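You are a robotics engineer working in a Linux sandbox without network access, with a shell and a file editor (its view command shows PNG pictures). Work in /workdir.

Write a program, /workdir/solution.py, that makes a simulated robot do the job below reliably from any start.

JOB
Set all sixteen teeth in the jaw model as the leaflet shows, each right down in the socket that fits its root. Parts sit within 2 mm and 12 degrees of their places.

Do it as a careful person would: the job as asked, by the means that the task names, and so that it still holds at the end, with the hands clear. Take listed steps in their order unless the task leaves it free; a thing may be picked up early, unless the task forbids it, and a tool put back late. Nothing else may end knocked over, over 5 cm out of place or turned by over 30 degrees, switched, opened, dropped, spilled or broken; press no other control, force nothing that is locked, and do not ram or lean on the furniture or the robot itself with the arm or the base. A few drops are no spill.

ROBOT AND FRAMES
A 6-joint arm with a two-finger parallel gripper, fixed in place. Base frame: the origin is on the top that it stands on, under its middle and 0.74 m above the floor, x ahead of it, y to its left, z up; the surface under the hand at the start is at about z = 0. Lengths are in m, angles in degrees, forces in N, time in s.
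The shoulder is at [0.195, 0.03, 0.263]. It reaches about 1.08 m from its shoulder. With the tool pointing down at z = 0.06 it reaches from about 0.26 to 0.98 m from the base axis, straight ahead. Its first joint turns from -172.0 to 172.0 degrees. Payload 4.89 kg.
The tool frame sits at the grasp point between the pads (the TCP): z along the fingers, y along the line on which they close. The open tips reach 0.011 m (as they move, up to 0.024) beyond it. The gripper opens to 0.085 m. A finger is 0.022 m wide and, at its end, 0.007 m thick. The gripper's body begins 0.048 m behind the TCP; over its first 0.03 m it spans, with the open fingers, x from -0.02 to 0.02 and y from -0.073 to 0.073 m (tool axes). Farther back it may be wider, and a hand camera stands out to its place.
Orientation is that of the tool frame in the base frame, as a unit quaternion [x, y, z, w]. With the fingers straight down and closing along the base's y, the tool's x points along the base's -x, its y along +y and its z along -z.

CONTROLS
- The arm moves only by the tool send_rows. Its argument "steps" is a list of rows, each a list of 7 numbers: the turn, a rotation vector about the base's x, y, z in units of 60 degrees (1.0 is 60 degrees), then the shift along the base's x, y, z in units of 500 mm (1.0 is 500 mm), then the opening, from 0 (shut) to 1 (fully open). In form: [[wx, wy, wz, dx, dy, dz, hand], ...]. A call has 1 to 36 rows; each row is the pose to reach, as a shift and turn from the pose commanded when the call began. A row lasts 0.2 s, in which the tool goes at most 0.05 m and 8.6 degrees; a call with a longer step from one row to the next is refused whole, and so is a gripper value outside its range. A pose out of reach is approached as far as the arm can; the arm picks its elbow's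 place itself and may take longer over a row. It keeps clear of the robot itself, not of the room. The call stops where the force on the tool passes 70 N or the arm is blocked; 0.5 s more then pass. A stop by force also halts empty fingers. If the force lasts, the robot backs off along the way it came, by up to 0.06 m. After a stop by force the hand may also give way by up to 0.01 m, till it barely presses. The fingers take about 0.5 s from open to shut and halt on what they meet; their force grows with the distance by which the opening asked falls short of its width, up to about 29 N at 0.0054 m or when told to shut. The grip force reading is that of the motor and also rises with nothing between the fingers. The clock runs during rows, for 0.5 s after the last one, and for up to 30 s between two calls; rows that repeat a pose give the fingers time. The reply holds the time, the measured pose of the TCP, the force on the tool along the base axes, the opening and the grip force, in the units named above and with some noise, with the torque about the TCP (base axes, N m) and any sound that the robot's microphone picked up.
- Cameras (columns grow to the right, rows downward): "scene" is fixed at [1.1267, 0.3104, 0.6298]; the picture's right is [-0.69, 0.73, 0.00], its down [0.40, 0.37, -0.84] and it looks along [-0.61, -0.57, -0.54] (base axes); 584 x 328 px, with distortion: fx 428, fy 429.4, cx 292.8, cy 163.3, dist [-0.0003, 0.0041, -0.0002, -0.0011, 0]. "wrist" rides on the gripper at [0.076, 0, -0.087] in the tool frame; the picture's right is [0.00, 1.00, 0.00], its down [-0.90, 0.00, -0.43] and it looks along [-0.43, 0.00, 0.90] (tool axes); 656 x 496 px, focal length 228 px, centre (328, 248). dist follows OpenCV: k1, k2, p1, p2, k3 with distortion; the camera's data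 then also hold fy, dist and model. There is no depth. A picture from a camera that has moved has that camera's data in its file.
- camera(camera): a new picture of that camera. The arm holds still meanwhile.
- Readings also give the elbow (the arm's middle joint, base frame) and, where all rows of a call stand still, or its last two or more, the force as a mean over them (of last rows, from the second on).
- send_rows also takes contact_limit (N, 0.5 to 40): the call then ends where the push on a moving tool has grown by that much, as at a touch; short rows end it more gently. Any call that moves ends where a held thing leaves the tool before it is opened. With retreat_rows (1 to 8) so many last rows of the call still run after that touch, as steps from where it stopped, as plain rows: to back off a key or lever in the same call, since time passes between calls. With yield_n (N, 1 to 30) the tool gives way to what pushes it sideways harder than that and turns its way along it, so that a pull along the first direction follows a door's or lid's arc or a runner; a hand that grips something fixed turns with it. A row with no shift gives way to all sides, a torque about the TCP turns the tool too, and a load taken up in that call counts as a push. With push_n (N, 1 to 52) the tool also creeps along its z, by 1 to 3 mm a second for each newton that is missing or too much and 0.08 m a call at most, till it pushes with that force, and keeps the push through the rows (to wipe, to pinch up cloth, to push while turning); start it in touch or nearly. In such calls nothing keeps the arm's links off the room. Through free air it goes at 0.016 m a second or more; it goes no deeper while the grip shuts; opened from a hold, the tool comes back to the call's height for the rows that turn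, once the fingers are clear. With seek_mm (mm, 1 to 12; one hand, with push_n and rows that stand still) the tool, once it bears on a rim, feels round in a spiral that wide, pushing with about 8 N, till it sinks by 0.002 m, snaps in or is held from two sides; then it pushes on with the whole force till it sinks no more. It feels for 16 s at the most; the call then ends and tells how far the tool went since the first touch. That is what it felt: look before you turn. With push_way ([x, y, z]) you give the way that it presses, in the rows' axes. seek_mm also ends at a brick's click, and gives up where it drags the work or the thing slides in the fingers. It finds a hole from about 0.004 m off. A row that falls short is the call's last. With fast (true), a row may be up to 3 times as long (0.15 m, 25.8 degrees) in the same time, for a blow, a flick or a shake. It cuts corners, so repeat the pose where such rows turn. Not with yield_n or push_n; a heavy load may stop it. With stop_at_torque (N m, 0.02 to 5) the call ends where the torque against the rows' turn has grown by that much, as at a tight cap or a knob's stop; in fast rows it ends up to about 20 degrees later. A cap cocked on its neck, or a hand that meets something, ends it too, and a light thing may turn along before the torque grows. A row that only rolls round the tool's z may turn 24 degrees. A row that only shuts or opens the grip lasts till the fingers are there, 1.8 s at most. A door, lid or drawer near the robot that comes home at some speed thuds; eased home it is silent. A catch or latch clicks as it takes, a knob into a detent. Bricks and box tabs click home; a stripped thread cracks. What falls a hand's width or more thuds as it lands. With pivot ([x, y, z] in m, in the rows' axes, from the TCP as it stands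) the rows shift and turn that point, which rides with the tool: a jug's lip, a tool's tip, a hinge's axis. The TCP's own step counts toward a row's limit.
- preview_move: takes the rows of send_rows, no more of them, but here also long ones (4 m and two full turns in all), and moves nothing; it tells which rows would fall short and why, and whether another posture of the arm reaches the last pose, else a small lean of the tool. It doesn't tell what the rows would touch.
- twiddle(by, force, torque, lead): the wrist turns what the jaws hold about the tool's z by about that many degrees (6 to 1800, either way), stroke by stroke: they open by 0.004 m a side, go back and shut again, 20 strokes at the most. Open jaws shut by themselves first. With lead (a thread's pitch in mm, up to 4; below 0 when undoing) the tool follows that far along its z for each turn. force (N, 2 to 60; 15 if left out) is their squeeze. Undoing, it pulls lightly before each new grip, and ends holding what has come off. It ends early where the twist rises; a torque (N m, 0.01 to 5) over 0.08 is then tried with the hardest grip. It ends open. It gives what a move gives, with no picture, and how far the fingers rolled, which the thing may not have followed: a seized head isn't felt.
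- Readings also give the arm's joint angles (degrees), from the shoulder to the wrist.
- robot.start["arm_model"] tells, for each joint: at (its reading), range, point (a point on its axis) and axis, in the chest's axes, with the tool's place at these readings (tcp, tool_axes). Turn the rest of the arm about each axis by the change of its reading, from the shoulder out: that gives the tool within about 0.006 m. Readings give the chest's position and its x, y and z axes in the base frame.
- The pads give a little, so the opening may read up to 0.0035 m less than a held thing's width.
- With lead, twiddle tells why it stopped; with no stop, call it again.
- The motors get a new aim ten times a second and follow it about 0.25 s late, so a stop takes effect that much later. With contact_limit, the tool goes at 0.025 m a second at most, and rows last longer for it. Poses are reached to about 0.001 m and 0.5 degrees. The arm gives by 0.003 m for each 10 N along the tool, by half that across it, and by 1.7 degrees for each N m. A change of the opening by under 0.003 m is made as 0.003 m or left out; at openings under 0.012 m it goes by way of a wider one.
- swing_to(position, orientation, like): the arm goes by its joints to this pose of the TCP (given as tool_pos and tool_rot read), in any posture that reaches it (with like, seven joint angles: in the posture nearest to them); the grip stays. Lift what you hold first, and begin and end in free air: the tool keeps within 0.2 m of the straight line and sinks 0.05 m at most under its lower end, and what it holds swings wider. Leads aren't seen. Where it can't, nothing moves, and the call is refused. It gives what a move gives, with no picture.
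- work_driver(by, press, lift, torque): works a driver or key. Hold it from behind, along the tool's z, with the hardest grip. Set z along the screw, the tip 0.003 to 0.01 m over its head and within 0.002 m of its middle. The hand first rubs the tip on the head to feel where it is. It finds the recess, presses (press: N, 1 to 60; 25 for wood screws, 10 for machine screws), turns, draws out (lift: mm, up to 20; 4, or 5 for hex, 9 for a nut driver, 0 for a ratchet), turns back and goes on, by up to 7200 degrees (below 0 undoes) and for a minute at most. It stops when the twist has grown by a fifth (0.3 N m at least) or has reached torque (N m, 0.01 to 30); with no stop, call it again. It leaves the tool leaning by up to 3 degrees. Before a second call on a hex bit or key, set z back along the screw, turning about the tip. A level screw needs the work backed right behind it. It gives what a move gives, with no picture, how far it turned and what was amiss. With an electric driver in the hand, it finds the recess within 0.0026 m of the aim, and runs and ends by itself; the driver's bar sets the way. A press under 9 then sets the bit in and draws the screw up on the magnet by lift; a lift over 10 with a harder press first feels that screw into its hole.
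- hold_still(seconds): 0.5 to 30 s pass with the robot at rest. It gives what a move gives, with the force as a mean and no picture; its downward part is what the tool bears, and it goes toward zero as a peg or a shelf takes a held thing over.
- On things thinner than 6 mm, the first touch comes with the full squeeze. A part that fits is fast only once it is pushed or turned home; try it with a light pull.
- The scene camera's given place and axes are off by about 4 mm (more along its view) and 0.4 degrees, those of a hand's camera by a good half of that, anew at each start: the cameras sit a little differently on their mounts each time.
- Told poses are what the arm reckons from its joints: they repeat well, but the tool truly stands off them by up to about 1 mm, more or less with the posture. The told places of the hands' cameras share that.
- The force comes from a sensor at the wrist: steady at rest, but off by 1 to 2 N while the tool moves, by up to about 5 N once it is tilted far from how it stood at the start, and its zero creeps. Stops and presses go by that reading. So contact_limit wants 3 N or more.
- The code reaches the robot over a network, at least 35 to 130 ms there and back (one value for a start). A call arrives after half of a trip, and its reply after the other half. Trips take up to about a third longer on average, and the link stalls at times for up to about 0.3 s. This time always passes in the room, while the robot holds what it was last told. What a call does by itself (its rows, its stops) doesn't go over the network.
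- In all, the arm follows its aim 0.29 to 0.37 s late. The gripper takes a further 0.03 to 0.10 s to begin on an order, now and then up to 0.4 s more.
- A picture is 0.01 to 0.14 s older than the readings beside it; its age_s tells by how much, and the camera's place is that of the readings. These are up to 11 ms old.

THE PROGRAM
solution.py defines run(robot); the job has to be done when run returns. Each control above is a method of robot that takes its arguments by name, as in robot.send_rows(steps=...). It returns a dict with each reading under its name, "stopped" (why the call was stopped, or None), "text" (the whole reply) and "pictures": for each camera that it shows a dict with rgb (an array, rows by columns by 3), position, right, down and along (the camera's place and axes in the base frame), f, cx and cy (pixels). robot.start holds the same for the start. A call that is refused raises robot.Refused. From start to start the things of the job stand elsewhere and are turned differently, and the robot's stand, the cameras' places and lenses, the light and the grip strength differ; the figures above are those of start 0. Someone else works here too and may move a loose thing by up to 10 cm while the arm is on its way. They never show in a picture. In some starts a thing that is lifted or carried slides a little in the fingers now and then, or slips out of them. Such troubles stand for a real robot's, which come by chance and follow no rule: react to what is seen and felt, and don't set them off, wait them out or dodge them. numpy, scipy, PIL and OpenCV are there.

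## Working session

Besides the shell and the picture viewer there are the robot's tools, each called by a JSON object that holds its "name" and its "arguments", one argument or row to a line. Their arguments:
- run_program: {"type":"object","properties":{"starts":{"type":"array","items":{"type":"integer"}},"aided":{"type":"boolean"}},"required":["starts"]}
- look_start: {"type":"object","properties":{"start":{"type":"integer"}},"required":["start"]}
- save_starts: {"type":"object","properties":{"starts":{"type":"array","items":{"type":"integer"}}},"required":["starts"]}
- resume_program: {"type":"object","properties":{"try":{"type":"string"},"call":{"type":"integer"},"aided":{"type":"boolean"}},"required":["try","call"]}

Start 0 reads:
time: 0.0
tool_pos: [0.2841, -0.3974, 0.2737]
tool_rot: [0.0, 1.0, 0.0, 0.0]
wrist_force: [0.0, 0.0, 0.0]
moment: [0.0, 0.0, 0.0]
grip_width: 0.0853
grip_force: 0.1
joint angles: [-77.7, -2.2, 0.0, 118.2, 116.0, 90.0, -77.7]
elbow: [0.063, 0.017, 0.688]
chest position: [-0.0001, 0.0, 0.2631]
chest axes: [[1.0, 0.0, 0.0], [0.0, 1.0, 0.0], [0.0, 0.0, 1.0]]
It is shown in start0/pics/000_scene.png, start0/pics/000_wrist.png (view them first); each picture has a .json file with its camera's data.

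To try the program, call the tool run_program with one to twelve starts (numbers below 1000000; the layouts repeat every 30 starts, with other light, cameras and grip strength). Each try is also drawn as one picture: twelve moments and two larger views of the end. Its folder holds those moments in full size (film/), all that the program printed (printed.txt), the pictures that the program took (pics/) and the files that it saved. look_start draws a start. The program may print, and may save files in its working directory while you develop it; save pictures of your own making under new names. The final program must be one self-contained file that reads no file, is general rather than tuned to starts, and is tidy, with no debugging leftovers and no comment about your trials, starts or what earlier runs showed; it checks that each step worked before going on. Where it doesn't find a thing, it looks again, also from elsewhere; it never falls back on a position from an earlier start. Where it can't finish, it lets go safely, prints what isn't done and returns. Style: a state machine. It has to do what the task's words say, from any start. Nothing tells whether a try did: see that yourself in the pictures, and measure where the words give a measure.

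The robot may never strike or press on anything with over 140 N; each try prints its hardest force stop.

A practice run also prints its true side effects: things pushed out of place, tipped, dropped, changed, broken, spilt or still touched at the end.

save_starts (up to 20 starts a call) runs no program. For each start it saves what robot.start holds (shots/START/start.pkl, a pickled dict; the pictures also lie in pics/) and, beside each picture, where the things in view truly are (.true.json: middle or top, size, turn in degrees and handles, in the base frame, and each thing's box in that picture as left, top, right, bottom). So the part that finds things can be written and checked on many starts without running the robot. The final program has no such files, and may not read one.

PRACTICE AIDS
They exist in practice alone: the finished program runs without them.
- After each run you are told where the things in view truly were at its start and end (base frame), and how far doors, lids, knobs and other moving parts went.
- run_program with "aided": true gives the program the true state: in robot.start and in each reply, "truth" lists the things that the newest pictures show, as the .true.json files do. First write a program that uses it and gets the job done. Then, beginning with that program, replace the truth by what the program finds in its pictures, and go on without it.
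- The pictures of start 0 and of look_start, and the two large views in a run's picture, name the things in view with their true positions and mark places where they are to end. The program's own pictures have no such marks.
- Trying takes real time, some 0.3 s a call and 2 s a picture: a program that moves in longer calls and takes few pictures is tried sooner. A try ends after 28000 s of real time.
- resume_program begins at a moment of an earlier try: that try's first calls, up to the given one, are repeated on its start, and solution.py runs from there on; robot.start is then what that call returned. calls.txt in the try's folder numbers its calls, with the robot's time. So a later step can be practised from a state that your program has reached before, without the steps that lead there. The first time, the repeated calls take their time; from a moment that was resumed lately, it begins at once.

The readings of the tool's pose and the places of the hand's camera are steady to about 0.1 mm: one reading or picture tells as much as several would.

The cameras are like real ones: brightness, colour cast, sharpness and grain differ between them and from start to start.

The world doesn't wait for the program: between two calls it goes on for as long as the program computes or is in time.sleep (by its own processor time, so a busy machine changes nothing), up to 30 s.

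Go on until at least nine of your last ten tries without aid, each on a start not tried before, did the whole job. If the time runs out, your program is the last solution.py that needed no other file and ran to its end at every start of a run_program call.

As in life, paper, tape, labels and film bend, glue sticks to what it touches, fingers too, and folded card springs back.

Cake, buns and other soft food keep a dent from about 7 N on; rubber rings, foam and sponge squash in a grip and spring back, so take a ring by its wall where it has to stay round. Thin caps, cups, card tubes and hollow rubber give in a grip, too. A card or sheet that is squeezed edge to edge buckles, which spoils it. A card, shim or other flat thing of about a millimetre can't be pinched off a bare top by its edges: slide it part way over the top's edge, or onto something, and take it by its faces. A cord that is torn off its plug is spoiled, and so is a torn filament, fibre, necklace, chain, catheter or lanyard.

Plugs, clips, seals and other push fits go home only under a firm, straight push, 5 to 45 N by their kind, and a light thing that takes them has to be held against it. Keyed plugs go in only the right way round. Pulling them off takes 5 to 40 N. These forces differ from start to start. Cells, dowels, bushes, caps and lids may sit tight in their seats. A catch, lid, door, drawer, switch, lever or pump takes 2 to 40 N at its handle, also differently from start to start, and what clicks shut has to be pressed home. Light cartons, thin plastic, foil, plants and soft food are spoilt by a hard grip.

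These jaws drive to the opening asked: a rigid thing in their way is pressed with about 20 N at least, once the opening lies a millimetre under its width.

```bash
cd /workdir; ls -laR . | head -50; cat start0/pics/*.json; nproc; free -g; python3 -c "import cv2, numpy, scipy; print(cv2.__version__, numpy.__version__, scipy.__version__)"; pip list 2>/dev/null
```

```text
.:
total 16
drwxr-xr-x  4 agent agent 4096 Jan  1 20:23 .
drwxr-xr-x 22 root  root  4096 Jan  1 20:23 ..
drwxr-xr-x  2 agent agent 4096 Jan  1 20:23 pics
drwxr-xr-x  3 agent agent 4096 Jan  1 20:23 start0

./pics:
total 8
drwxr-xr-x 2 agent agent 4096 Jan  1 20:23 .
drwxr-xr-x 4 agent agent 4096 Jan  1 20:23 ..

./start0:
total 12
drwxr-xr-x 3 agent agent 4096 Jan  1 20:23 .
drwxr-xr-x 4 agent agent 4096 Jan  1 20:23 ..
drwxr-xr-x 2 agent agent 4096 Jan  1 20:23 pics

./start0/pics:
total 748
drwxr-xr-x 2 agent agent   4096 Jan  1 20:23 .
drwxr-xr-x 3 agent agent   4096 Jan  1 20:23 ..
-rw-r--r-- 1 agent agent    278 Jan  1  1970 000_scene.json
-rw-r--r-- 1 agent agent 300483 Jan  1  1970 000_scene.png
-rw-r--r-- 1 agent agent    197 Jan  1  1970 000_wrist.json
-rw-r--r-- 1 agent agent 442619 Jan  1  1970 000_wrist.png
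{"position": [1.1267, 0.3104, 0.6298], "right": [-0.6855, 0.7281, 0.0], "down": [0.3966, 0.3734, -0.8386], "along": [-0.6106, -0.5748, -0.5447], "f": 428.0, "cx": 292.8, "cy": 163.3, "fy": 429.4, "dist": [-0.0003, 0.0041, -0.0002, -0.0011, 0], "model": "radial", "age_s": 0.068}{"position": [0.2084, -0.3971, 0.3599], "right": [0.0021, 1.0, 0.0005], "down": [0.9025, -0.0021, 0.4306], "along": [0.4306, -0.0005, -0.9025], "f": 227.6, "cx": 328.0, "cy": 248.0, "age_s": 0.025}2
               total        used        free      shared  buff/cache   available
Mem:               3           0           3           0           0           3
Swap:              0           0           0
4.12.0 2.3.5 1.16.1
```

View /workdir/start0/pics/000_scene.png

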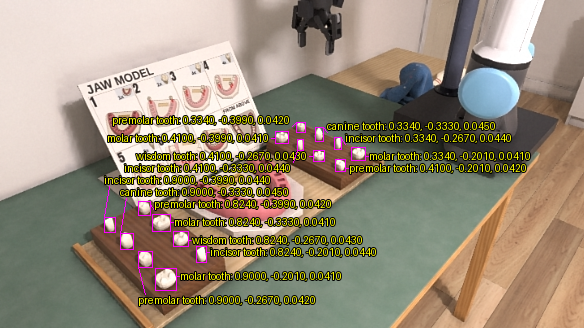

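View /workdir/start0/pics/000_wrist.png

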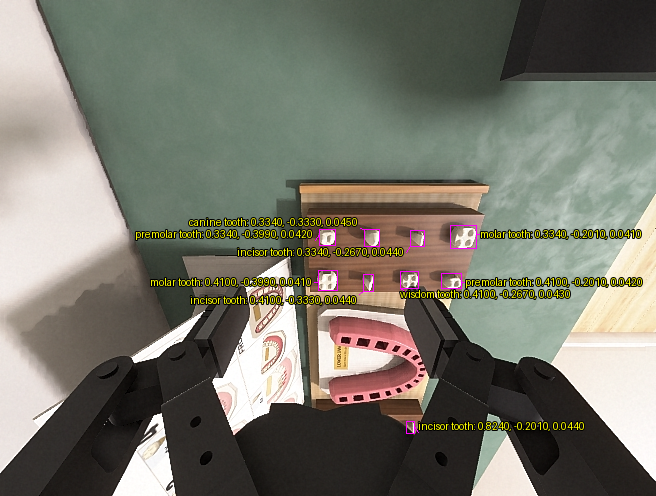

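{"name": "save_starts", "arguments": {
  "starts": [0,1,2,3,4,5,6,7,8,9,10,11,12,13,14,15,16,17,18,19]
}}

```text
shots/0: start.pkl, pics/000_scene.true.json, pics/000_wrist.true.json
shots/1: start.pkl, pics/000_scene.true.json, pics/000_wrist.true.json
shots/2: start.pkl, pics/000_scene.true.json, pics/000_wrist.true.json
shots/3: start.pkl, pics/000_scene.true.json, pics/000_wrist.true.json
shots/4: start.pkl, pics/000_scene.true.json, pics/000_wrist.true.json
shots/5: start.pkl, pics/000_scene.true.json, pics/000_wrist.true.json
shots/6: start.pkl, pics/000_scene.true.json, pics/000_wrist.true.json
shots/7: start.pkl, pics/000_scene.true.json, pics/000_wrist.true.json
shots/8: start.pkl, pics/000_scene.true.json, pics/000_wrist.true.json
shots/9: start.pkl, pics/000_scene.true.json, pics/000_wrist.true.json
shots/10: start.pkl, pics/000_scene.true.json, pics/000_wrist.true.json
shots/11: start.pkl, pics/000_scene.true.json, pics/000_wrist.true.json
shots/12: start.pkl, pics/000_scene.true.json, pics/000_wrist.true.json
shots/13: start.pkl, pics/000_scene.true.json, pics/000_wrist.true.json
shots/14: start.pkl, pics/000_scene.true.json, pics/000_wrist.true.json
shots/15: start.pkl, pics/000_scene.true.json, pics/000_wrist.true.json
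shots/16: start.pkl, pics/000_scene.true.json, pics/000_wrist.true.json
shots/17: start.pkl, pics/000_scene.true.json, pics/000_wrist.true.json
shots/18: start.pkl, pics/000_scene.true.json, pics/000_wrist.true.json
shots/19: start.pkl, pics/000_scene.true.json, pics/000_wrist.true.json
```

```bash
cd /workdir; ls -R shots/0; cat shots/0/pics/000_scene.true.json; echo; cat shots/0/pics/000_wrist.true.json; echo; python3 -c "
import pickle
s=pickle.load(open('shots/0/start.pkl','rb'))
for k,v in s.items():
    if k=='pictures':
        for c,p in v.items():
            print(c,{a:(b if a!='rgb' else b.shape) for a,b in p.items()})
    else: print(k,repr(v))
"
```

```text
shots/0:
pics
start.pkl

shots/0/pics:
000_scene.json
000_scene.png
000_scene.true.json
000_wrist.json
000_wrist.png
000_wrist.true.json
{"time_s": 0.0, "things": [{"name": "molar tooth", "centre": [0.9, -0.201, 0.041], "size": [0.033, 0.031, 0.053], "yaw": -180.0, "tilt": 0, "foot_top_z": [0.014, 0.067], "box": [155, 268, 176, 290]}, {"name": "incisor tooth", "centre": [0.824, -0.201, 0.044], "size": [0.016, 0.017, 0.057], "yaw": -180.0, "tilt": 0, "foot_top_z": [0.015, 0.072], "box": [196, 246, 206, 262]}, {"name": "premolar tooth", "centre": [0.9, -0.267, 0.042], "size": [0.021, 0.024, 0.056], "yaw": -180.0, "tilt": 0, "foot_top_z": [0.014, 0.07], "box": [138, 251, 152, 267]}, {"name": "wisdom tooth", "centre": [0.824, -0.267, 0.043], "size": [0.028, 0.027, 0.043], "yaw": -180.0, "tilt": 0, "foot_top_z": [0.021, 0.064], "box": [173, 231, 188, 246]}, {"name": "canine tooth", "centre": [0.9, -0.333, 0.045], "size": [0.021, 0.022, 0.067], "yaw": -180.0, "tilt": 0, "foot_top_z": [0.011, 0.078], "box": [120, 233, 133, 249]}, {"name": "molar tooth", "centre": [0.824, -0.333, 0.041], "size": [0.033, 0.031,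 0.053], "yaw": -180.0, "tilt": 0, "foot_top_z": [0.014, 0.067], "box": [152, 214, 170, 231]}, {"name": "incisor tooth", "centre": [0.9, -0.399, 0.044], "size": [0.016, 0.017, 0.057], "yaw": -180.0, "tilt": 0, "foot_top_z": [0.015, 0.072], "box": [104, 217, 115, 232]}, {"name": "premolar tooth", "centre": [0.824, -0.399, 0.042], "size": [0.021, 0.024, 0.056], "yaw": -180.0, "tilt": 0, "foot_top_z": [0.014, 0.07], "box": [138, 201, 150, 215]}, {"name": "premolar tooth", "centre": [0.41, -0.201, 0.042], "size": [0.021, 0.024, 0.056], "yaw": -180.0, "tilt": 0, "foot_top_z": [0.014, 0.07], "box": [335, 159, 345, 171]}, {"name": "molar tooth", "centre": [0.334, -0.201, 0.041], "size": [0.033, 0.031, 0.053], "yaw": -180.0, "tilt": 0, "foot_top_z": [0.014, 0.067], "box": [351, 147, 365, 160]}, {"name": "wisdom tooth", "centre": [0.41, -0.267, 0.043], "size": [0.028, 0.027, 0.043], "yaw": -180.0, "tilt": 0, "foot_top_z": [0.021, 0.064], "box": [313, 150, 324, 161]}, {"name": "incisor tooth", "centre": [0.334, -0.267, 0.044], "size": [0.016, 0.017, 0.057], "yaw": -180.0, "tilt": 0, "foot_top_z": [0.015, 0.072], "box": [334, 137, 341, 149]}, {"name": "incisor tooth", "centre": [0.41, -0.333, 0.044], "size": [0.016, 0.017, 0.057], "yaw": -180.0, "tilt": 0, "foot_top_z": [0.015, 0.072], "box": [297, 139, 303, 150]}, {"name": "canine tooth", "centre": [0.334, -0.333, 0.045], "size": [0.021, 0.022, 0.067], "yaw": -180.0, "tilt": 0, "foot_top_z": [0.011, 0.078], "box": [315, 127, 323, 141]}, {"name": "molar tooth", "centre": [0.41, -0.399, 0.041], "size": [0.033, 0.031, 0.053], "yaw": -180.0, "tilt": 0, "foot_top_z": [0.014, 0.067], "box": [275, 131, 288, 143]}, {"name": "premolar tooth", "centre": [0.334, -0.399, 0.042], "size": [0.021, 0.024, 0.056], "yaw": -180.0, "tilt": 0, "foot_top_z":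 [0.014, 0.07], "box": [296, 122, 305, 132]}]}
{"time_s": 0.0, "things": [{"name": "molar tooth", "centre": [0.9, -0.201, 0.041], "size": [0.033, 0.031, 0.053], "yaw": -180.0, "tilt": 0, "foot_top_z": [0.014, 0.067]}, {"name": "incisor tooth", "centre": [0.824, -0.201, 0.044], "size": [0.016, 0.017, 0.057], "yaw": -180.0, "tilt": 0, "foot_top_z": [0.015, 0.072], "box": [406, 421, 414, 433]}, {"name": "premolar tooth", "centre": [0.9, -0.267, 0.042], "size": [0.021, 0.024, 0.056], "yaw": -180.0, "tilt": 0, "foot_top_z": [0.014, 0.07]}, {"name": "wisdom tooth", "centre": [0.824, -0.267, 0.043], "size": [0.028, 0.027, 0.043], "yaw": -180.0, "tilt": 0, "foot_top_z": [0.021, 0.064]}, {"name": "canine tooth", "centre": [0.9, -0.333, 0.045], "size": [0.021, 0.022, 0.067], "yaw": -180.0, "tilt": 0, "foot_top_z": [0.011, 0.078]}, {"name": "molar tooth", "centre": [0.824, -0.333, 0.041], "size": [0.033, 0.031, 0.053], "yaw": -180.0, "tilt": 0, "foot_top_z": [0.014, 0.067]}, {"name": "incisor tooth", "centre": [0.9, -0.399, 0.044], "size": [0.016, 0.017, 0.057], "yaw": -180.0, "tilt": 0, "foot_top_z": [0.015, 0.072]}, {"name": "premolar tooth", "centre": [0.824, -0.399, 0.042], "size": [0.021, 0.024, 0.056], "yaw": -180.0, "tilt": 0, "foot_top_z": [0.014, 0.07]}, {"name": "premolar tooth", "centre": [0.41, -0.201, 0.042], "size": [0.021, 0.024, 0.056], "yaw": -180.0, "tilt": 0, "foot_top_z": [0.014, 0.07], "box": [441, 273, 461, 288]}, {"name": "molar tooth", "centre": [0.334, -0.201, 0.041], "size": [0.033, 0.031, 0.053], "yaw": -180.0, "tilt": 0, "foot_top_z": [0.014, 0.067], "box": [450, 225, 476, 248]}, {"name": "wisdom tooth", "centre": [0.41, -0.267, 0.043], "size": [0.028, 0.027, 0.043], "yaw": -180.0, "tilt": 0, "foot_top_z": [0.021, 0.064], "box": [400, 271, 418, 288]}, {"name":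 "incisor tooth", "centre": [0.334, -0.267, 0.044], "size": [0.016, 0.017, 0.057], "yaw": -180.0, "tilt": 0, "foot_top_z": [0.015, 0.072], "box": [410, 230, 424, 246]}, {"name": "incisor tooth", "centre": [0.41, -0.333, 0.044], "size": [0.016, 0.017, 0.057], "yaw": -180.0, "tilt": 0, "foot_top_z": [0.015, 0.072], "box": [363, 274, 373, 291]}, {"name": "canine tooth", "centre": [0.334, -0.333, 0.045], "size": [0.021, 0.022, 0.067], "yaw": -180.0, "tilt": 0, "foot_top_z": [0.011, 0.078], "box": [364, 229, 379, 246]}, {"name": "molar tooth", "centre": [0.41, -0.399, 0.041], "size": [0.033, 0.031, 0.053], "yaw": -180.0, "tilt": 0, "foot_top_z": [0.014, 0.067], "box": [318, 270, 337, 290]}, {"name": "premolar tooth", "centre": [0.334, -0.399, 0.042], "size": [0.021, 0.024, 0.056], "yaw": -180.0, "tilt": 0, "foot_top_z": [0.014, 0.07], "box": [319, 229, 335, 245]}]}
stopped None
text 'time: 0.0\ntool_pos: [0.2841, -0.3974, 0.2737]\ntool_rot: [0.0, 1.0, 0.0, 0.0]\nwrist_force: [0.0, 0.0, 0.0]\nmoment: [0.0, 0.0, 0.0]\ngrip_width: 0.0853\ngrip_force: 0.1\njoint angles: [-77.7, -2.2, 0.0, 118.2, 116.0, 90.0, -77.7]\nelbow: [0.063, 0.017, 0.688]\nchest position: [-0.0001, 0.0, 0.2631]\nchest axes: [[1.0, 0.0, 0.0], [0.0, 1.0, 0.0], [0.0, 0.0, 1.0]]'
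time 0.0
tool_pos [0.2841, -0.3974, 0.2737]
tool_rot [0.0, 1.0, 0.0, 0.0]
wrist_force [0.0, 0.0, 0.0]
moment [0.0, 0.0, 0.0]
grip_width 0.0853
grip_force 0.1
joint angles [-77.7, -2.2, 0.0, 118.2, 116.0, 90.0, -77.7]
elbow [0.063, 0.017, 0.688]
chest position [-0.0001, 0.0, 0.2631]
chest axes [[1.0, 0.0, 0.0], [0.0, 1.0, 0.0], [0.0, 0.0, 1.0]]
scene {'position': array([1.1267, 0.3104, 0.6298]), 'right': array([-0.6855,  0.7281,  0.    ]), 'down': array([ 0.3966,  0.3734, -0.8386]), 'along': array([-0.6106, -0.5748, -0.5447]), 'f': 428.0, 'cx': 292.8, 'cy': 163.3, 'fy': 429.4, 'dist': array([-0.0003,  0.0041, -0.0002, -0.0011,  0.    ]), 'model': 'radial', 'age_s': 0.068, 'rgb': (328, 584, 3)}
wrist {'position': array([ 0.2084, -0.3971,  0.3599]), 'right': array([2.1e-03, 1.0e+00, 5.0e-04]), 'down': array([ 0.9025, -0.0021,  0.4306]), 'along': array([ 4.306e-01, -5.000e-04, -9.025e-01]), 'f': 227.6, 'cx': 328.0, 'cy': 248.0, 'age_s': 0.025, 'rgb': (496, 656, 3)}
arm_model {'at': [-77.66, -2.2, 0.0, 118.22, 116.03, 90.01, -77.65], 'range': [[-170.0, 170.0], [-95.0, 112.0], [0.0, 0.0], [2.0, 164.0], [-66.0, 273.0], [-170.0, 170.0], [-175.0, 175.0]], 'point': [[0.06, 0.0, 0.0], [0.1948, 0.0295, 0.0], [0.1948, 0.0295, 0.0], [0.0634, 0.0174, 0.4247], [0.1386, -0.3267, 0.2528], [0.2627, -0.2996, 0.2528], [0.284, -0.3973, 0.1528]], 'axis': [[0.0, 0.0, 1.0], [0.9769, 0.2136, 0.0], [0.0, 0.0, 0.0], [0.9769, 0.2136, 0.0], [-0.9769, -0.2136, 0.0], [-0.2136, 0.9769, -0.0001], [-0.0001, -0.0001, -1.0]], 'slides': [False, False, False, False, False, False, False], 'tcp': [0.284, -0.3973, 0.0107], 'tool_axes': [[-1.0, 0.0002, 0.0001], [0.0002, 1.0, -0.0001], [-0.0001, -0.0001, -1.0]]}
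```

```bash
cd /workdir; mkdir -p v; cat > mont.py <<'E'
import cv2,numpy as np,sys
def mont(ims,cols):
    h=max(i.shape[0] for i in ims); w=max(i.shape[1] for i in ims)
    rows=(len(ims)+cols-1)//cols
    M=np.zeros((rows*h,cols*w,3),np.uint8)
    for k,i in enumerate(ims):
        M[(k//cols)*h:(k//cols)*h+i.shape[0],(k%cols)*w:(k%cols)*w+i.shape[1]]=i
    return M
E
python3 -c "
from mont import *
ims=[cv2.imread(f'shots/{i}/pics/000_scene.png') for i in range(12)]
cv2.imwrite('v/a.png',mont(ims,3))
ims=[cv2.imread(f'shots/{i}/pics/000_wrist.png') for i in range(12)]
cv2.imwrite('v/b.png',cv2.resize(mont(ims,4),None,fx=.75,fy=.75,interpolation=cv2.INTER_AREA))
i=cv2.imread('shots/0/pics/000_scene.png')
cv2.imwrite('v/c.png',cv2.resize(i[40:328,60:400],None,fx=4,fy=4,interpolation=cv2.INTER_CUBIC))
"
```

```text
(no output)
```

View /workdir/v/a.png

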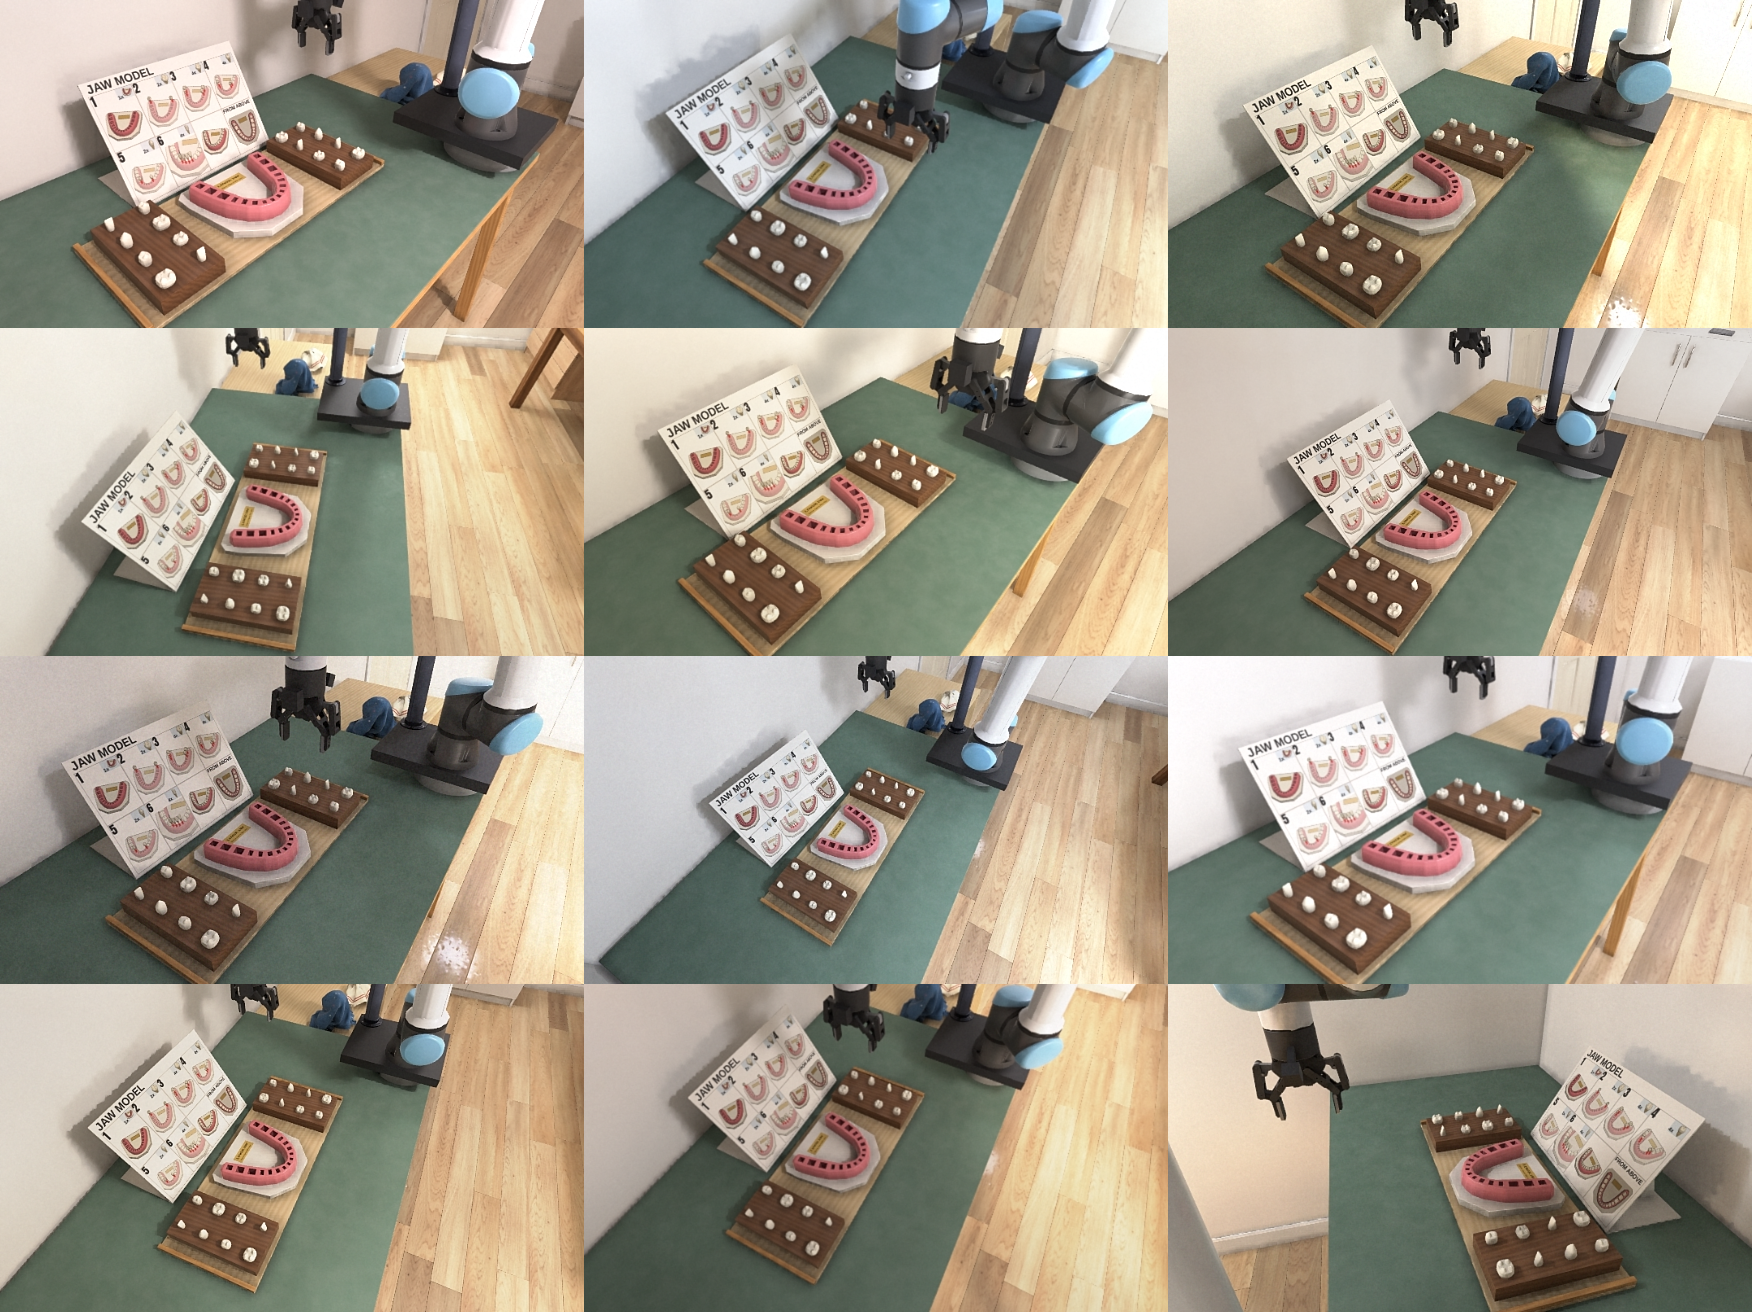

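View /workdir/v/b.png

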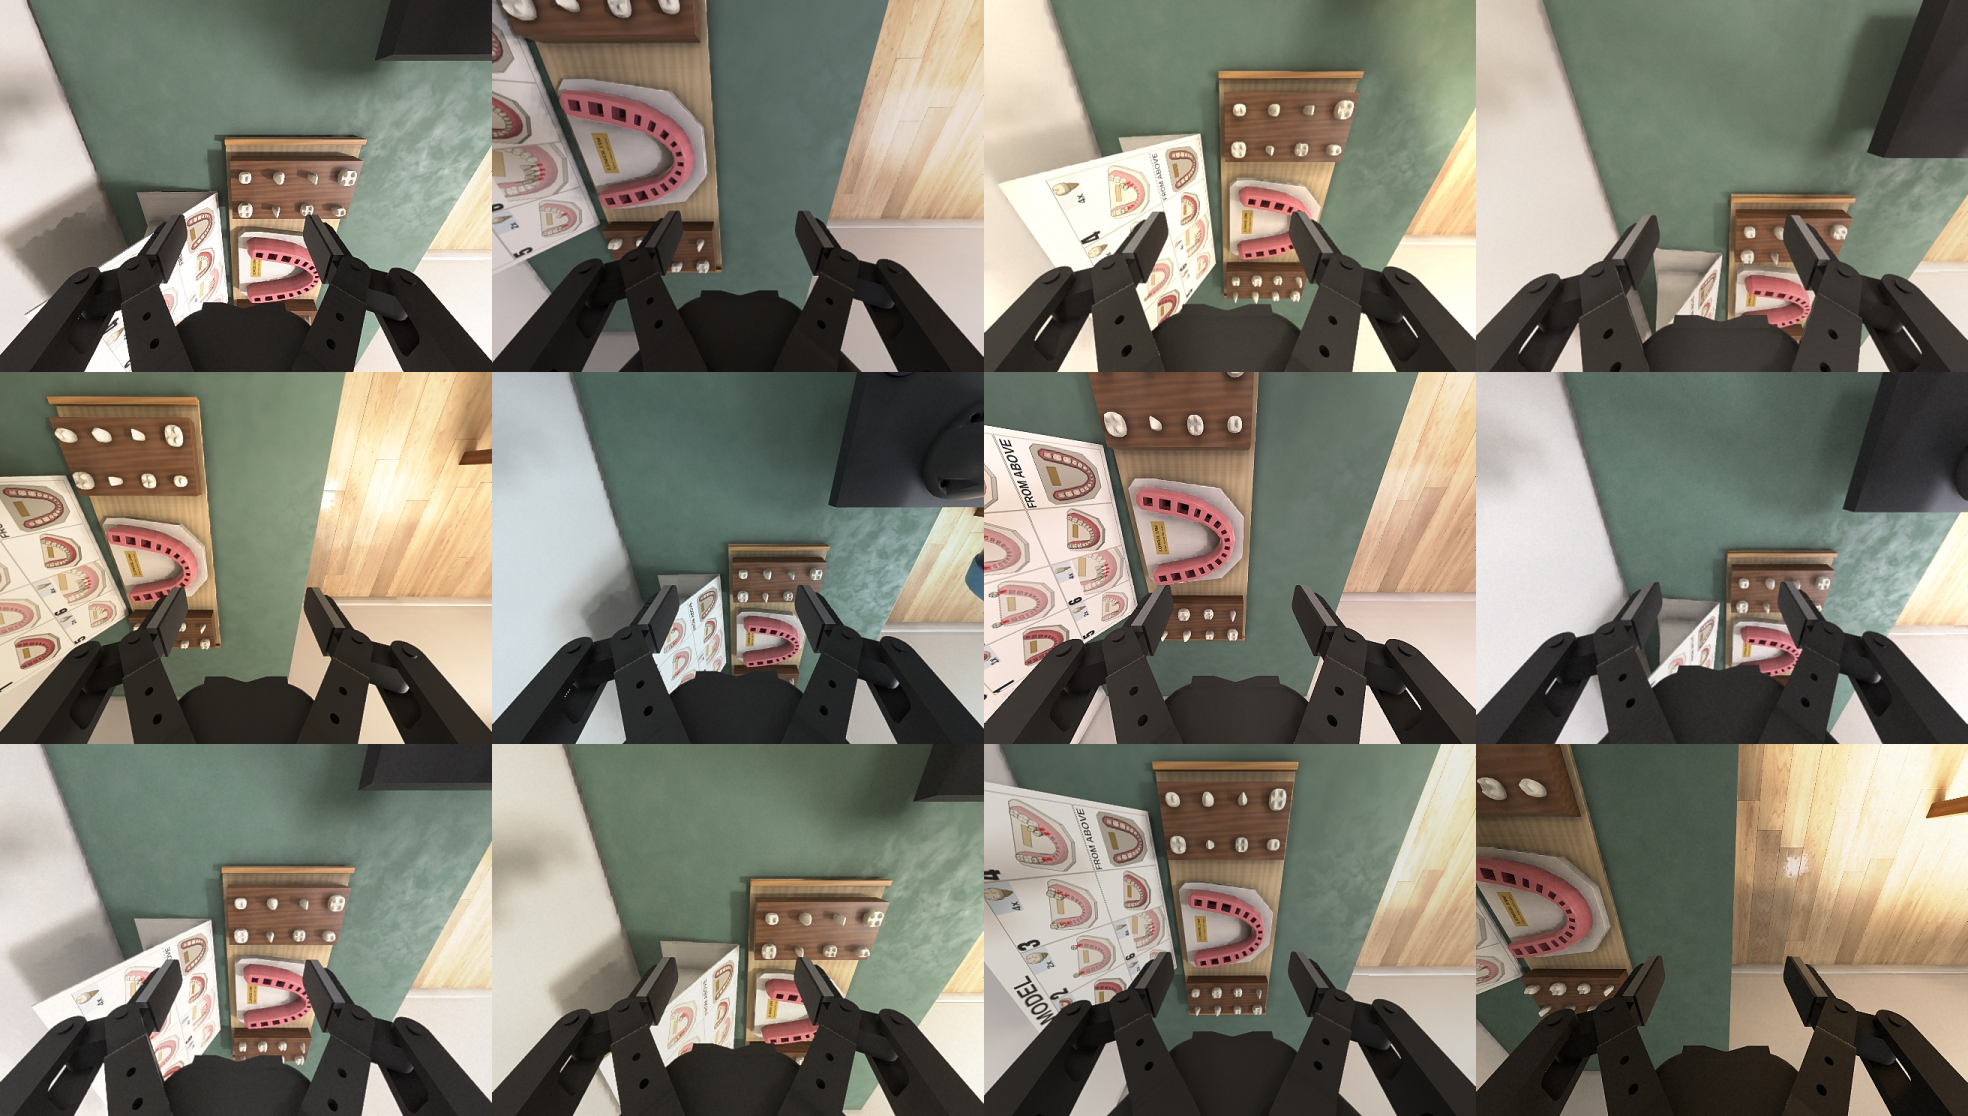

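View /workdir/v/c.png

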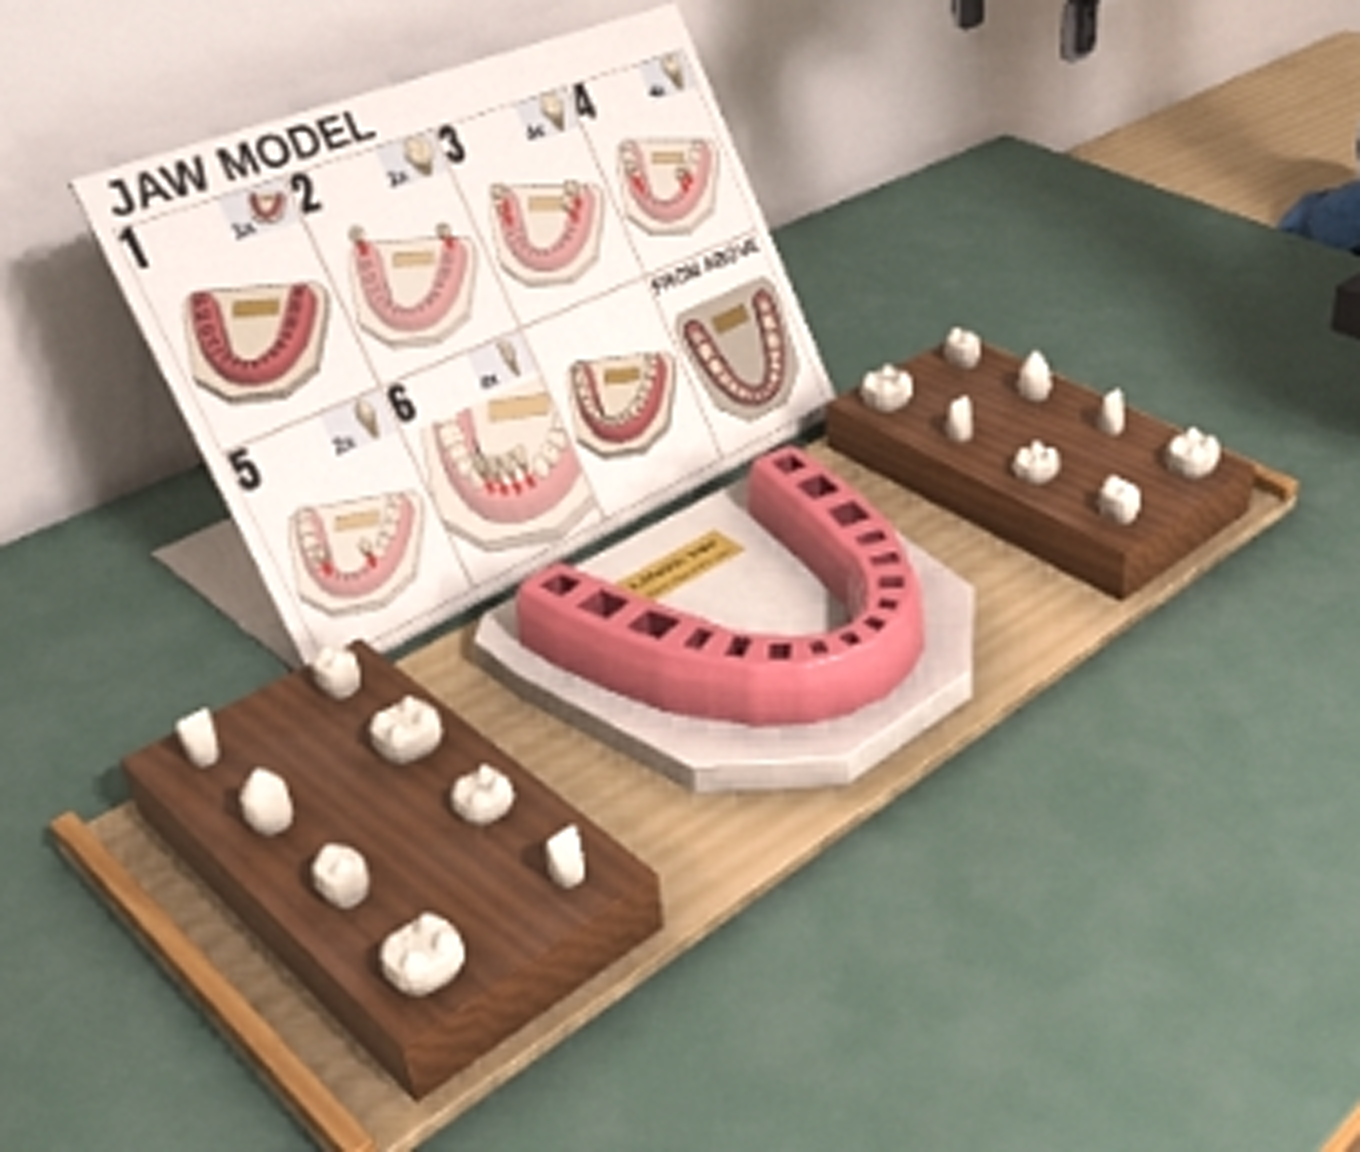

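{"name": "save_starts", "arguments": {
  "starts": [20,21,22,23,24,25,26,27,28,29,30,31,32,33,41,60,71,100,1000,12345]
}}

```text
shots/20: start.pkl, pics/000_scene.true.json, pics/000_wrist.true.json
shots/21: start.pkl, pics/000_scene.true.json, pics/000_wrist.true.json
shots/22: start.pkl, pics/000_scene.true.json, pics/000_wrist.true.json
shots/23: start.pkl, pics/000_scene.true.json, pics/000_wrist.true.json
shots/24: start.pkl, pics/000_scene.true.json, pics/000_wrist.true.json
shots/25: start.pkl, pics/000_scene.true.json, pics/000_wrist.true.json
shots/26: start.pkl, pics/000_scene.true.json, pics/000_wrist.true.json
shots/27: start.pkl, pics/000_scene.true.json, pics/000_wrist.true.json
shots/28: start.pkl, pics/000_scene.true.json, pics/000_wrist.true.json
shots/29: start.pkl, pics/000_scene.true.json, pics/000_wrist.true.json
shots/30: start.pkl, pics/000_scene.true.json, pics/000_wrist.true.json
shots/31: start.pkl, pics/000_scene.true.json, pics/000_wrist.true.json
shots/32: start.pkl, pics/000_scene.true.json, pics/000_wrist.true.json
shots/33: start.pkl, pics/000_scene.true.json, pics/000_wrist.true.json
shots/41: start.pkl, pics/000_scene.true.json, pics/000_wrist.true.json
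shots/60: start.pkl, pics/000_scene.true.json, pics/000_wrist.true.json
shots/71: start.pkl, pics/000_scene.true.json, pics/000_wrist.true.json
shots/100: start.pkl, pics/000_scene.true.json, pics/000_wrist.true.json
shots/1000: start.pkl, pics/000_scene.true.json, pics/000_wrist.true.json
shots/12345: start.pkl, pics/000_scene.true.json, pics/000_wrist.true.json
```

```bash
cd /workdir; python3 -c "
import json,pickle,os,numpy as np
for s in sorted(map(int,os.listdir('shots'))):
    t=json.load(open(f'shots/{s}/pics/000_scene.true.json'))['things']
    st=pickle.load(open(f'shots/{s}/start.pkl','rb'))
    c=np.array([x['centre'] for x in t])
    w=st['pictures']['wrist']; sc=st['pictures']['scene']
    print(s,len(t),c.mean(0).round(3),set(x['yaw'] for x in t),''.join(x['name'][0] for x in t),t[0]['centre'],st['tool_pos'],st['tool_rot'],w['f'],w['rgb'].shape[:2],'dist' in w,sc['position'],sc['f'],sc['rgb'].shape[:2])
"
```

```text
0 16 [ 0.617 -0.3    0.043] {-180.0} mipwcmippmwiicmp [0.9, -0.201, 0.041] [0.2841, -0.3974, 0.2737] [0.0, 1.0, 0.0, 0.0] 227.6 (496, 656) False [1.1267 0.3104 0.6298] 428.0 (328, 584)
1 16 [ 0.652 -0.3    0.041] {180.0, -180.0} mipwcmippmwimpjt [0.9, -0.201, 0.041] [0.6079, -0.1105, 0.2643] [0.0, 1.0, 0.0, 0.0] 227.6 (496, 656) False [1.1291 0.1124 0.7979] 374.3 (328, 584)
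2 16 [ 0.617 -0.3    0.043] {180.0, -180.0} mipwcmippmwiicmp [0.9, -0.201, 0.041] [0.3977, -0.417, 0.3258] [0.0, 1.0, 0.0, 0.0] 227.6 (496, 656) False [1.2083 0.1952 0.669 ] 405.5 (328, 584)
3 16 [ 0.617 -0.3    0.043] {180.0, -180.0} mipwcmippmwiicmp [0.9, -0.201, 0.041] [0.1529, -0.4622, 0.2723] [-0.001, 1.0, -0.001, 0.0] 227.6 (496, 656) False [ 1.1997 -0.1249  0.8478] 333.5 (328, 584)
4 16 [ 0.617 -0.3    0.043] {180.0, -180.0} mipwcmippmwiicmp [0.9, -0.201, 0.041] [0.478, -0.0673, 0.3509] [-0.001, 1.0, -0.001, 0.0] 227.6 (496, 656) False [1.0998 0.2293 0.7563] 402.2 (328, 584)
5 16 [ 0.617 -0.3    0.043] {180.0, -180.0} mipwcmippmwiicmp [0.9, -0.201, 0.041] [0.1724, -0.4142, 0.3664] [0.0, 1.0, 0.0, 0.0] 227.6 (496, 656) False [1.1816 0.1375 0.7478] 332.5 (328, 584)
6 16 [ 0.617 -0.3    0.043] {180.0, -180.0} mipwcmippmwiicmp [0.9, -0.201, 0.041] [0.563, -0.2065, 0.3195] [0.0, 1.0, 0.0, 0.0] 227.6 (496, 656) False [1.1887 0.1763 0.7112] 398.5 (328, 584)
7 16 [ 0.617 -0.3    0.043] {180.0, -180.0} mipwcmippmwiicmp [0.9, -0.201, 0.041] [0.1678, -0.4562, 0.3238] [0.0, 1.0, 0.0, 0.0] 227.6 (496, 656) False [1.0492 0.0464 0.9285] 278.5 (328, 584)
8 16 [ 0.617 -0.3    0.043] {180.0, -180.0} mipwcmippmwiicmp [0.9, -0.201, 0.041] [0.3068, -0.3893, 0.3147] [0.0, 1.0, 0.0, 0.0] 227.6 (496, 656) False [1.2006 0.2382 0.6237] 414.8 (328, 584)
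9 16 [ 0.617 -0.3    0.043] {180.0, -180.0} mipwcmippmwiicmp [0.9, -0.201, 0.041] [0.2874, -0.4666, 0.2784] [0.0, 1.0, -0.001, 0.0] 227.6 (496, 656) False [1.1049e+00 1.0000e-03 8.7820e-01] 332.5 (328, 584)
10 16 [ 0.617 -0.3    0.043] {180.0, -180.0} mipwcmippmwiicmp [0.9, -0.201, 0.041] [0.4915, -0.2912, 0.3602] [0.0, 1.0, 0.0, 0.0] 227.6 (496, 656) False [1.039  0.044  0.8952] 335.8 (328, 584)
11 16 [ 0.617 -0.3    0.043] {180.0, -180.0} mipwcmippmwiicmp [0.9, -0.201, 0.041] [0.5677, 0.0941, 0.3016] [0.0, 1.0, 0.0, -0.001] 227.6 (496, 656) False [-0.0924 -0.0019  0.6286] 387.6 (328, 584)
12 16 [ 0.617 -0.3    0.043] {180.0, -180.0} mipwcmippmwiicmp [0.9, -0.201, 0.041] [0.5444, -0.0093, 0.2859] [0.0, 1.0, 0.0, 0.0] 227.6 (496, 656) False [1.1953 0.0645 0.7624] 371.6 (328, 584)
13 16 [ 0.617 -0.3    0.043] {180.0, -180.0} mipwcmippmwiicmp [0.9, -0.201, 0.041] [0.3554, -0.4815, 0.3556] [0.0, 1.0, -0.001, 0.0] 227.6 (496, 656) False [1.0511 0.0805 0.8786] 310.1 (328, 584)
14 16 [ 0.617 -0.3    0.043] {180.0, -180.0} mipwcmippmwiicmp [0.9, -0.201, 0.041] [0.593, 0.043, 0.3338] [0.0, 1.0, 0.0, 0.0] 227.6 (496, 656) False [-0.0771 -0.0007  0.649 ] 383.3 (328, 584)
15 16 [ 0.617 -0.3    0.043] {180.0, -180.0} mipwcmippmwiicmp [0.9, -0.201, 0.041] [0.583, 0.1292, 0.3314] [0.001, 1.0, 0.0, 0.0] 227.6 (496, 656) False [1.1095 0.0931 0.8524] 376.0 (328, 584)
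16 16 [ 0.617 -0.3    0.043] {180.0, -180.0} mipwcmippmwiicmp [0.9, -0.201, 0.041] [0.4146, -0.1721, 0.2867] [0.001, 1.0, 0.0, 0.001] 227.6 (496, 656) False [1.1453 0.0712 0.8066] 371.7 (328, 584)
17 16 [ 0.617 -0.3    0.043] {180.0, -180.0} mipwcmippmwiicmp [0.9, -0.201, 0.041] [0.4102, -0.2344, 0.3507] [0.001, 1.0, 0.0, 0.0] 227.6 (496, 656) False [1.0541 0.0575 0.8881] 333.8 (328, 584)
18 16 [ 0.617 -0.3    0.043] {180.0, -180.0} mipwcmippmwiicmp [0.9, -0.201, 0.041] [0.5757, 0.1091, 0.3563] [0.0, 1.0, -0.001, 0.0] 227.6 (496, 656) False [1.0909 0.0567 0.8739] 349.9 (328, 584)
19 16 [ 0.617 -0.3    0.043] {180.0, -180.0} mipwcmippmwiicmp [0.9, -0.201, 0.041] [0.5281, -0.2704, 0.3532] [0.0, 1.0, 0.0, 0.001] 227.6 (496, 656) False [1.1869 0.1543 0.7139] 390.2 (328, 584)
20 16 [ 0.617 -0.3    0.043] {180.0, -180.0} mipwcmippmwiicmp [0.9, -0.201, 0.041] [0.3651, -0.518, 0.2753] [0.0, 1.0, 0.0, 0.0] 227.6 (496, 656) False [1.1956 0.1425 0.7199] 389.5 (328, 584)
21 16 [ 0.617 -0.3    0.043] {180.0, -180.0} mipwcmippmwiicmp [0.9, -0.201, 0.041] [0.5187, -0.1331, 0.2707] [0.001, 1.0, -0.001, 0.001] 227.6 (496, 656) False [ 1.0817 -0.0199  0.8905] 348.5 (328, 584)
22 16 [ 0.617 -0.3    0.043] {180.0, -180.0} mipwcmippmwiicmp [0.9, -0.201, 0.041] [0.5501, -0.2632, 0.2942] [0.0, 1.0, 0.0, 0.0] 227.6 (496, 656) False [ 1.1786 -0.0086  0.8238] 360.5 (328, 584)
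23 16 [ 0.617 -0.3    0.043] {180.0, -180.0} mipwcmippmwiicmp [0.9, -0.201, 0.041] [0.5224, -0.1599, 0.2803] [0.0, 1.0, 0.0, 0.0] 227.6 (496, 656) False [1.1856 0.1241 0.7538] 387.2 (328, 584)
24 16 [ 0.617 -0.3    0.043] {180.0, -180.0} mipwcmippmwiicmp [0.9, -0.201, 0.041] [0.4648, 0.1375, 0.3233] [-0.001, 1.0, 0.0, 0.0] 227.6 (496, 656) False [1.0207 0.1941 0.8754] 365.7 (328, 584)
25 16 [ 0.617 -0.3    0.043] {180.0, -180.0} mipwcmippmwiicmp [0.9, -0.201, 0.041] [0.5433, -0.3471, 0.3127] [-0.001, 1.0, 0.001, -0.001] 227.6 (496, 656) False [1.1307 0.3023 0.6479] 426.3 (328, 584)
26 16 [ 0.617 -0.3    0.043] {-180.0} mipwcmippmwiicmp [0.9, -0.201, 0.041] [0.2104, -0.5213, 0.3616] [-0.002, 1.0, 0.0, 0.0] 227.6 (496, 656) False [1.0978 0.1957 0.8319] 332.5 (328, 584)
27 16 [ 0.617 -0.3    0.043] {180.0, -180.0} mipwcmippmwiicmp [0.9, -0.201, 0.041] [0.4908, -0.2438, 0.2869] [0.0, 1.0, 0.0, 0.0] 227.6 (496, 656) False [1.0993 0.0131 0.8718] 342.9 (328, 584)
28 16 [ 0.617 -0.3    0.043] {180.0, -180.0} mipwcmippmwiicmp [0.9, -0.201, 0.041] [0.3951, -0.4363, 0.2856] [-0.001, 1.0, 0.0, 0.0] 227.6 (496, 656) False [1.0231 0.0938 0.8909] 340.2 (328, 584)
29 16 [ 0.617 -0.3    0.043] {180.0, -180.0} mipwcmippmwiicmp [0.9, -0.201, 0.041] [0.6185, -0.1513, 0.3506] [0.001, 1.0, 0.001, -0.001] 227.6 (496, 656) False [-0.0537  0.0043  0.6843] 418.2 (328, 584)
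30 16 [ 0.617 -0.3    0.043] {-180.0} mipwcmippmwiicmp [0.9, -0.201, 0.041] [0.2239, -0.4279, 0.3017] [0.0, 1.0, 0.0, 0.0] 227.6 (496, 656) False [1.0656 0.0735 0.8694] 312.8 (328, 584)
31 16 [ 0.617 -0.3    0.043] {180.0, -180.0} mipwcmippmwiicmp [0.9, -0.201, 0.041] [0.2008, -0.596, 0.3568] [0.0, 1.0, 0.0, 0.0] 227.6 (496, 656) False [1.0346 0.1099 0.9399] 277.4 (328, 584)
32 16 [ 0.617 -0.3    0.043] {180.0, -180.0} mipwcmippmwiicmp [0.9, -0.201, 0.041] [0.5154, -0.3682, 0.3477] [0.0, 1.0, 0.0, 0.0] 227.6 (496, 656) False [1.0243 0.0849 0.8973] 343.5 (328, 584)
33 16 [ 0.617 -0.3    0.043] {180.0, -180.0} mipwcmippmwiicmp [0.9, -0.201, 0.041] [0.4855, -0.3084, 0.2855] [0.0, 1.0, 0.0, 0.0] 227.6 (496, 656) False [1.1872 0.1531 0.7394] 395.6 (328, 584)
41 16 [ 0.617 -0.3    0.043] {-180.0} mipwcmippmwiicmp [0.9, -0.201, 0.041] [0.2587, -0.3665, 0.3034] [0.0, 1.0, 0.0, 0.0] 227.6 (496, 656) False [-0.1272  0.0417  0.6289] 422.2 (328, 584)
60 16 [ 0.617 -0.3    0.043] {180.0, -180.0} mipwcmippmwiicmp [0.9, -0.201, 0.041] [0.5576, 0.1622, 0.2853] [0.0, 1.0, 0.0, 0.0] 227.6 (496, 656) False [ 0.0986 -0.0331  0.8935] 359.4 (328, 584)
71 16 [ 0.617 -0.3    0.043] {180.0, -180.0} mipwcmippmwiicmp [0.9, -0.201, 0.041] [0.1661, -0.4201, 0.3427] [0.0, 1.0, 0.0, 0.0] 227.6 (496, 656) False [1.0595 0.039  0.9047] 284.3 (328, 584)
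100 16 [ 0.617 -0.3    0.043] {-180.0} mipwcmippmwiicmp [0.9, -0.201, 0.041] [0.2615, -0.4335, 0.3373] [0.0, 1.0, 0.001, 0.001] 227.6 (496, 656) False [1.2254 0.1455 0.6798] 366.7 (328, 584)
1000 16 [ 0.617 -0.3    0.043] {180.0, -180.0} mipwcmippmwiicmp [0.9, -0.201, 0.041] [0.5406, -0.1371, 0.3274] [0.0, 1.0, 0.0, 0.0] 227.6 (496, 656) False [0.9922 0.1114 0.8944] 329.6 (328, 584)
12345 16 [ 0.617 -0.3    0.043] {-180.0} mipwcmippmwiicmp [0.9, -0.201, 0.041] [0.2591, -0.4148, 0.2846] [0.0, 1.0, 0.0, 0.0] 227.6 (496, 656) False [1.1088 0.1806 0.7509] 375.0 (328, 584)
```

```bash
cd /workdir; python3 -c "
import json,pickle,os,numpy as np
seen={}
for s in sorted(map(int,os.listdir('shots'))):
  for c in ('scene','wrist'):
    t=json.load(open(f'shots/{s}/pics/000_{c}.true.json'))['things']
    for x in t:
        k=(x['name'],tuple(x['centre']),tuple(x['size']))
        if 'tooth' not in x['name']: seen.setdefault(k,[]).append((s,x))
for k,v in seen.items(): print(k,[a for a,b in v],v[0][1])
"
```

```text
('jaw model', (0.617, -0.298, 0.037), (0.252, 0.24, 0.056)) [1, 1] {'name': 'jaw model', 'centre': [0.617, -0.298, 0.037], 'size': [0.252, 0.24, 0.056], 'yaw': -180.0, 'tilt': 0, 'foot_top_z': [0.009, 0.065], 'box': [195, 139, 304, 226]}
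```

{"name": "look_start", "arguments": {
  "start": 1
}}

```text
time: 0.0
tool_pos: [0.6079, -0.1105, 0.2643]
tool_rot: [0.0, 1.0, 0.0, 0.0]
wrist_force: [0.0, 0.0, 0.0]
moment: [0.0, 0.0, 0.0]
grip_width: 0.0853
grip_force: 0.1
joint angles: [-25.3, 12.3, 0.0, 103.7, 116.0, 90.0, -25.3]
elbow: [0.1449, -0.0319, 0.678]
chest position: [-0.0, 0.0002, 0.263]
chest axes: [[1.0, 0.0, 0.0], [0.0, 1.0, 0.0], [0.0, 0.0, 1.0]]
pictures: runs/003_start1/pics/000_scene.png, runs/003_start1/pics/000_wrist.png
```

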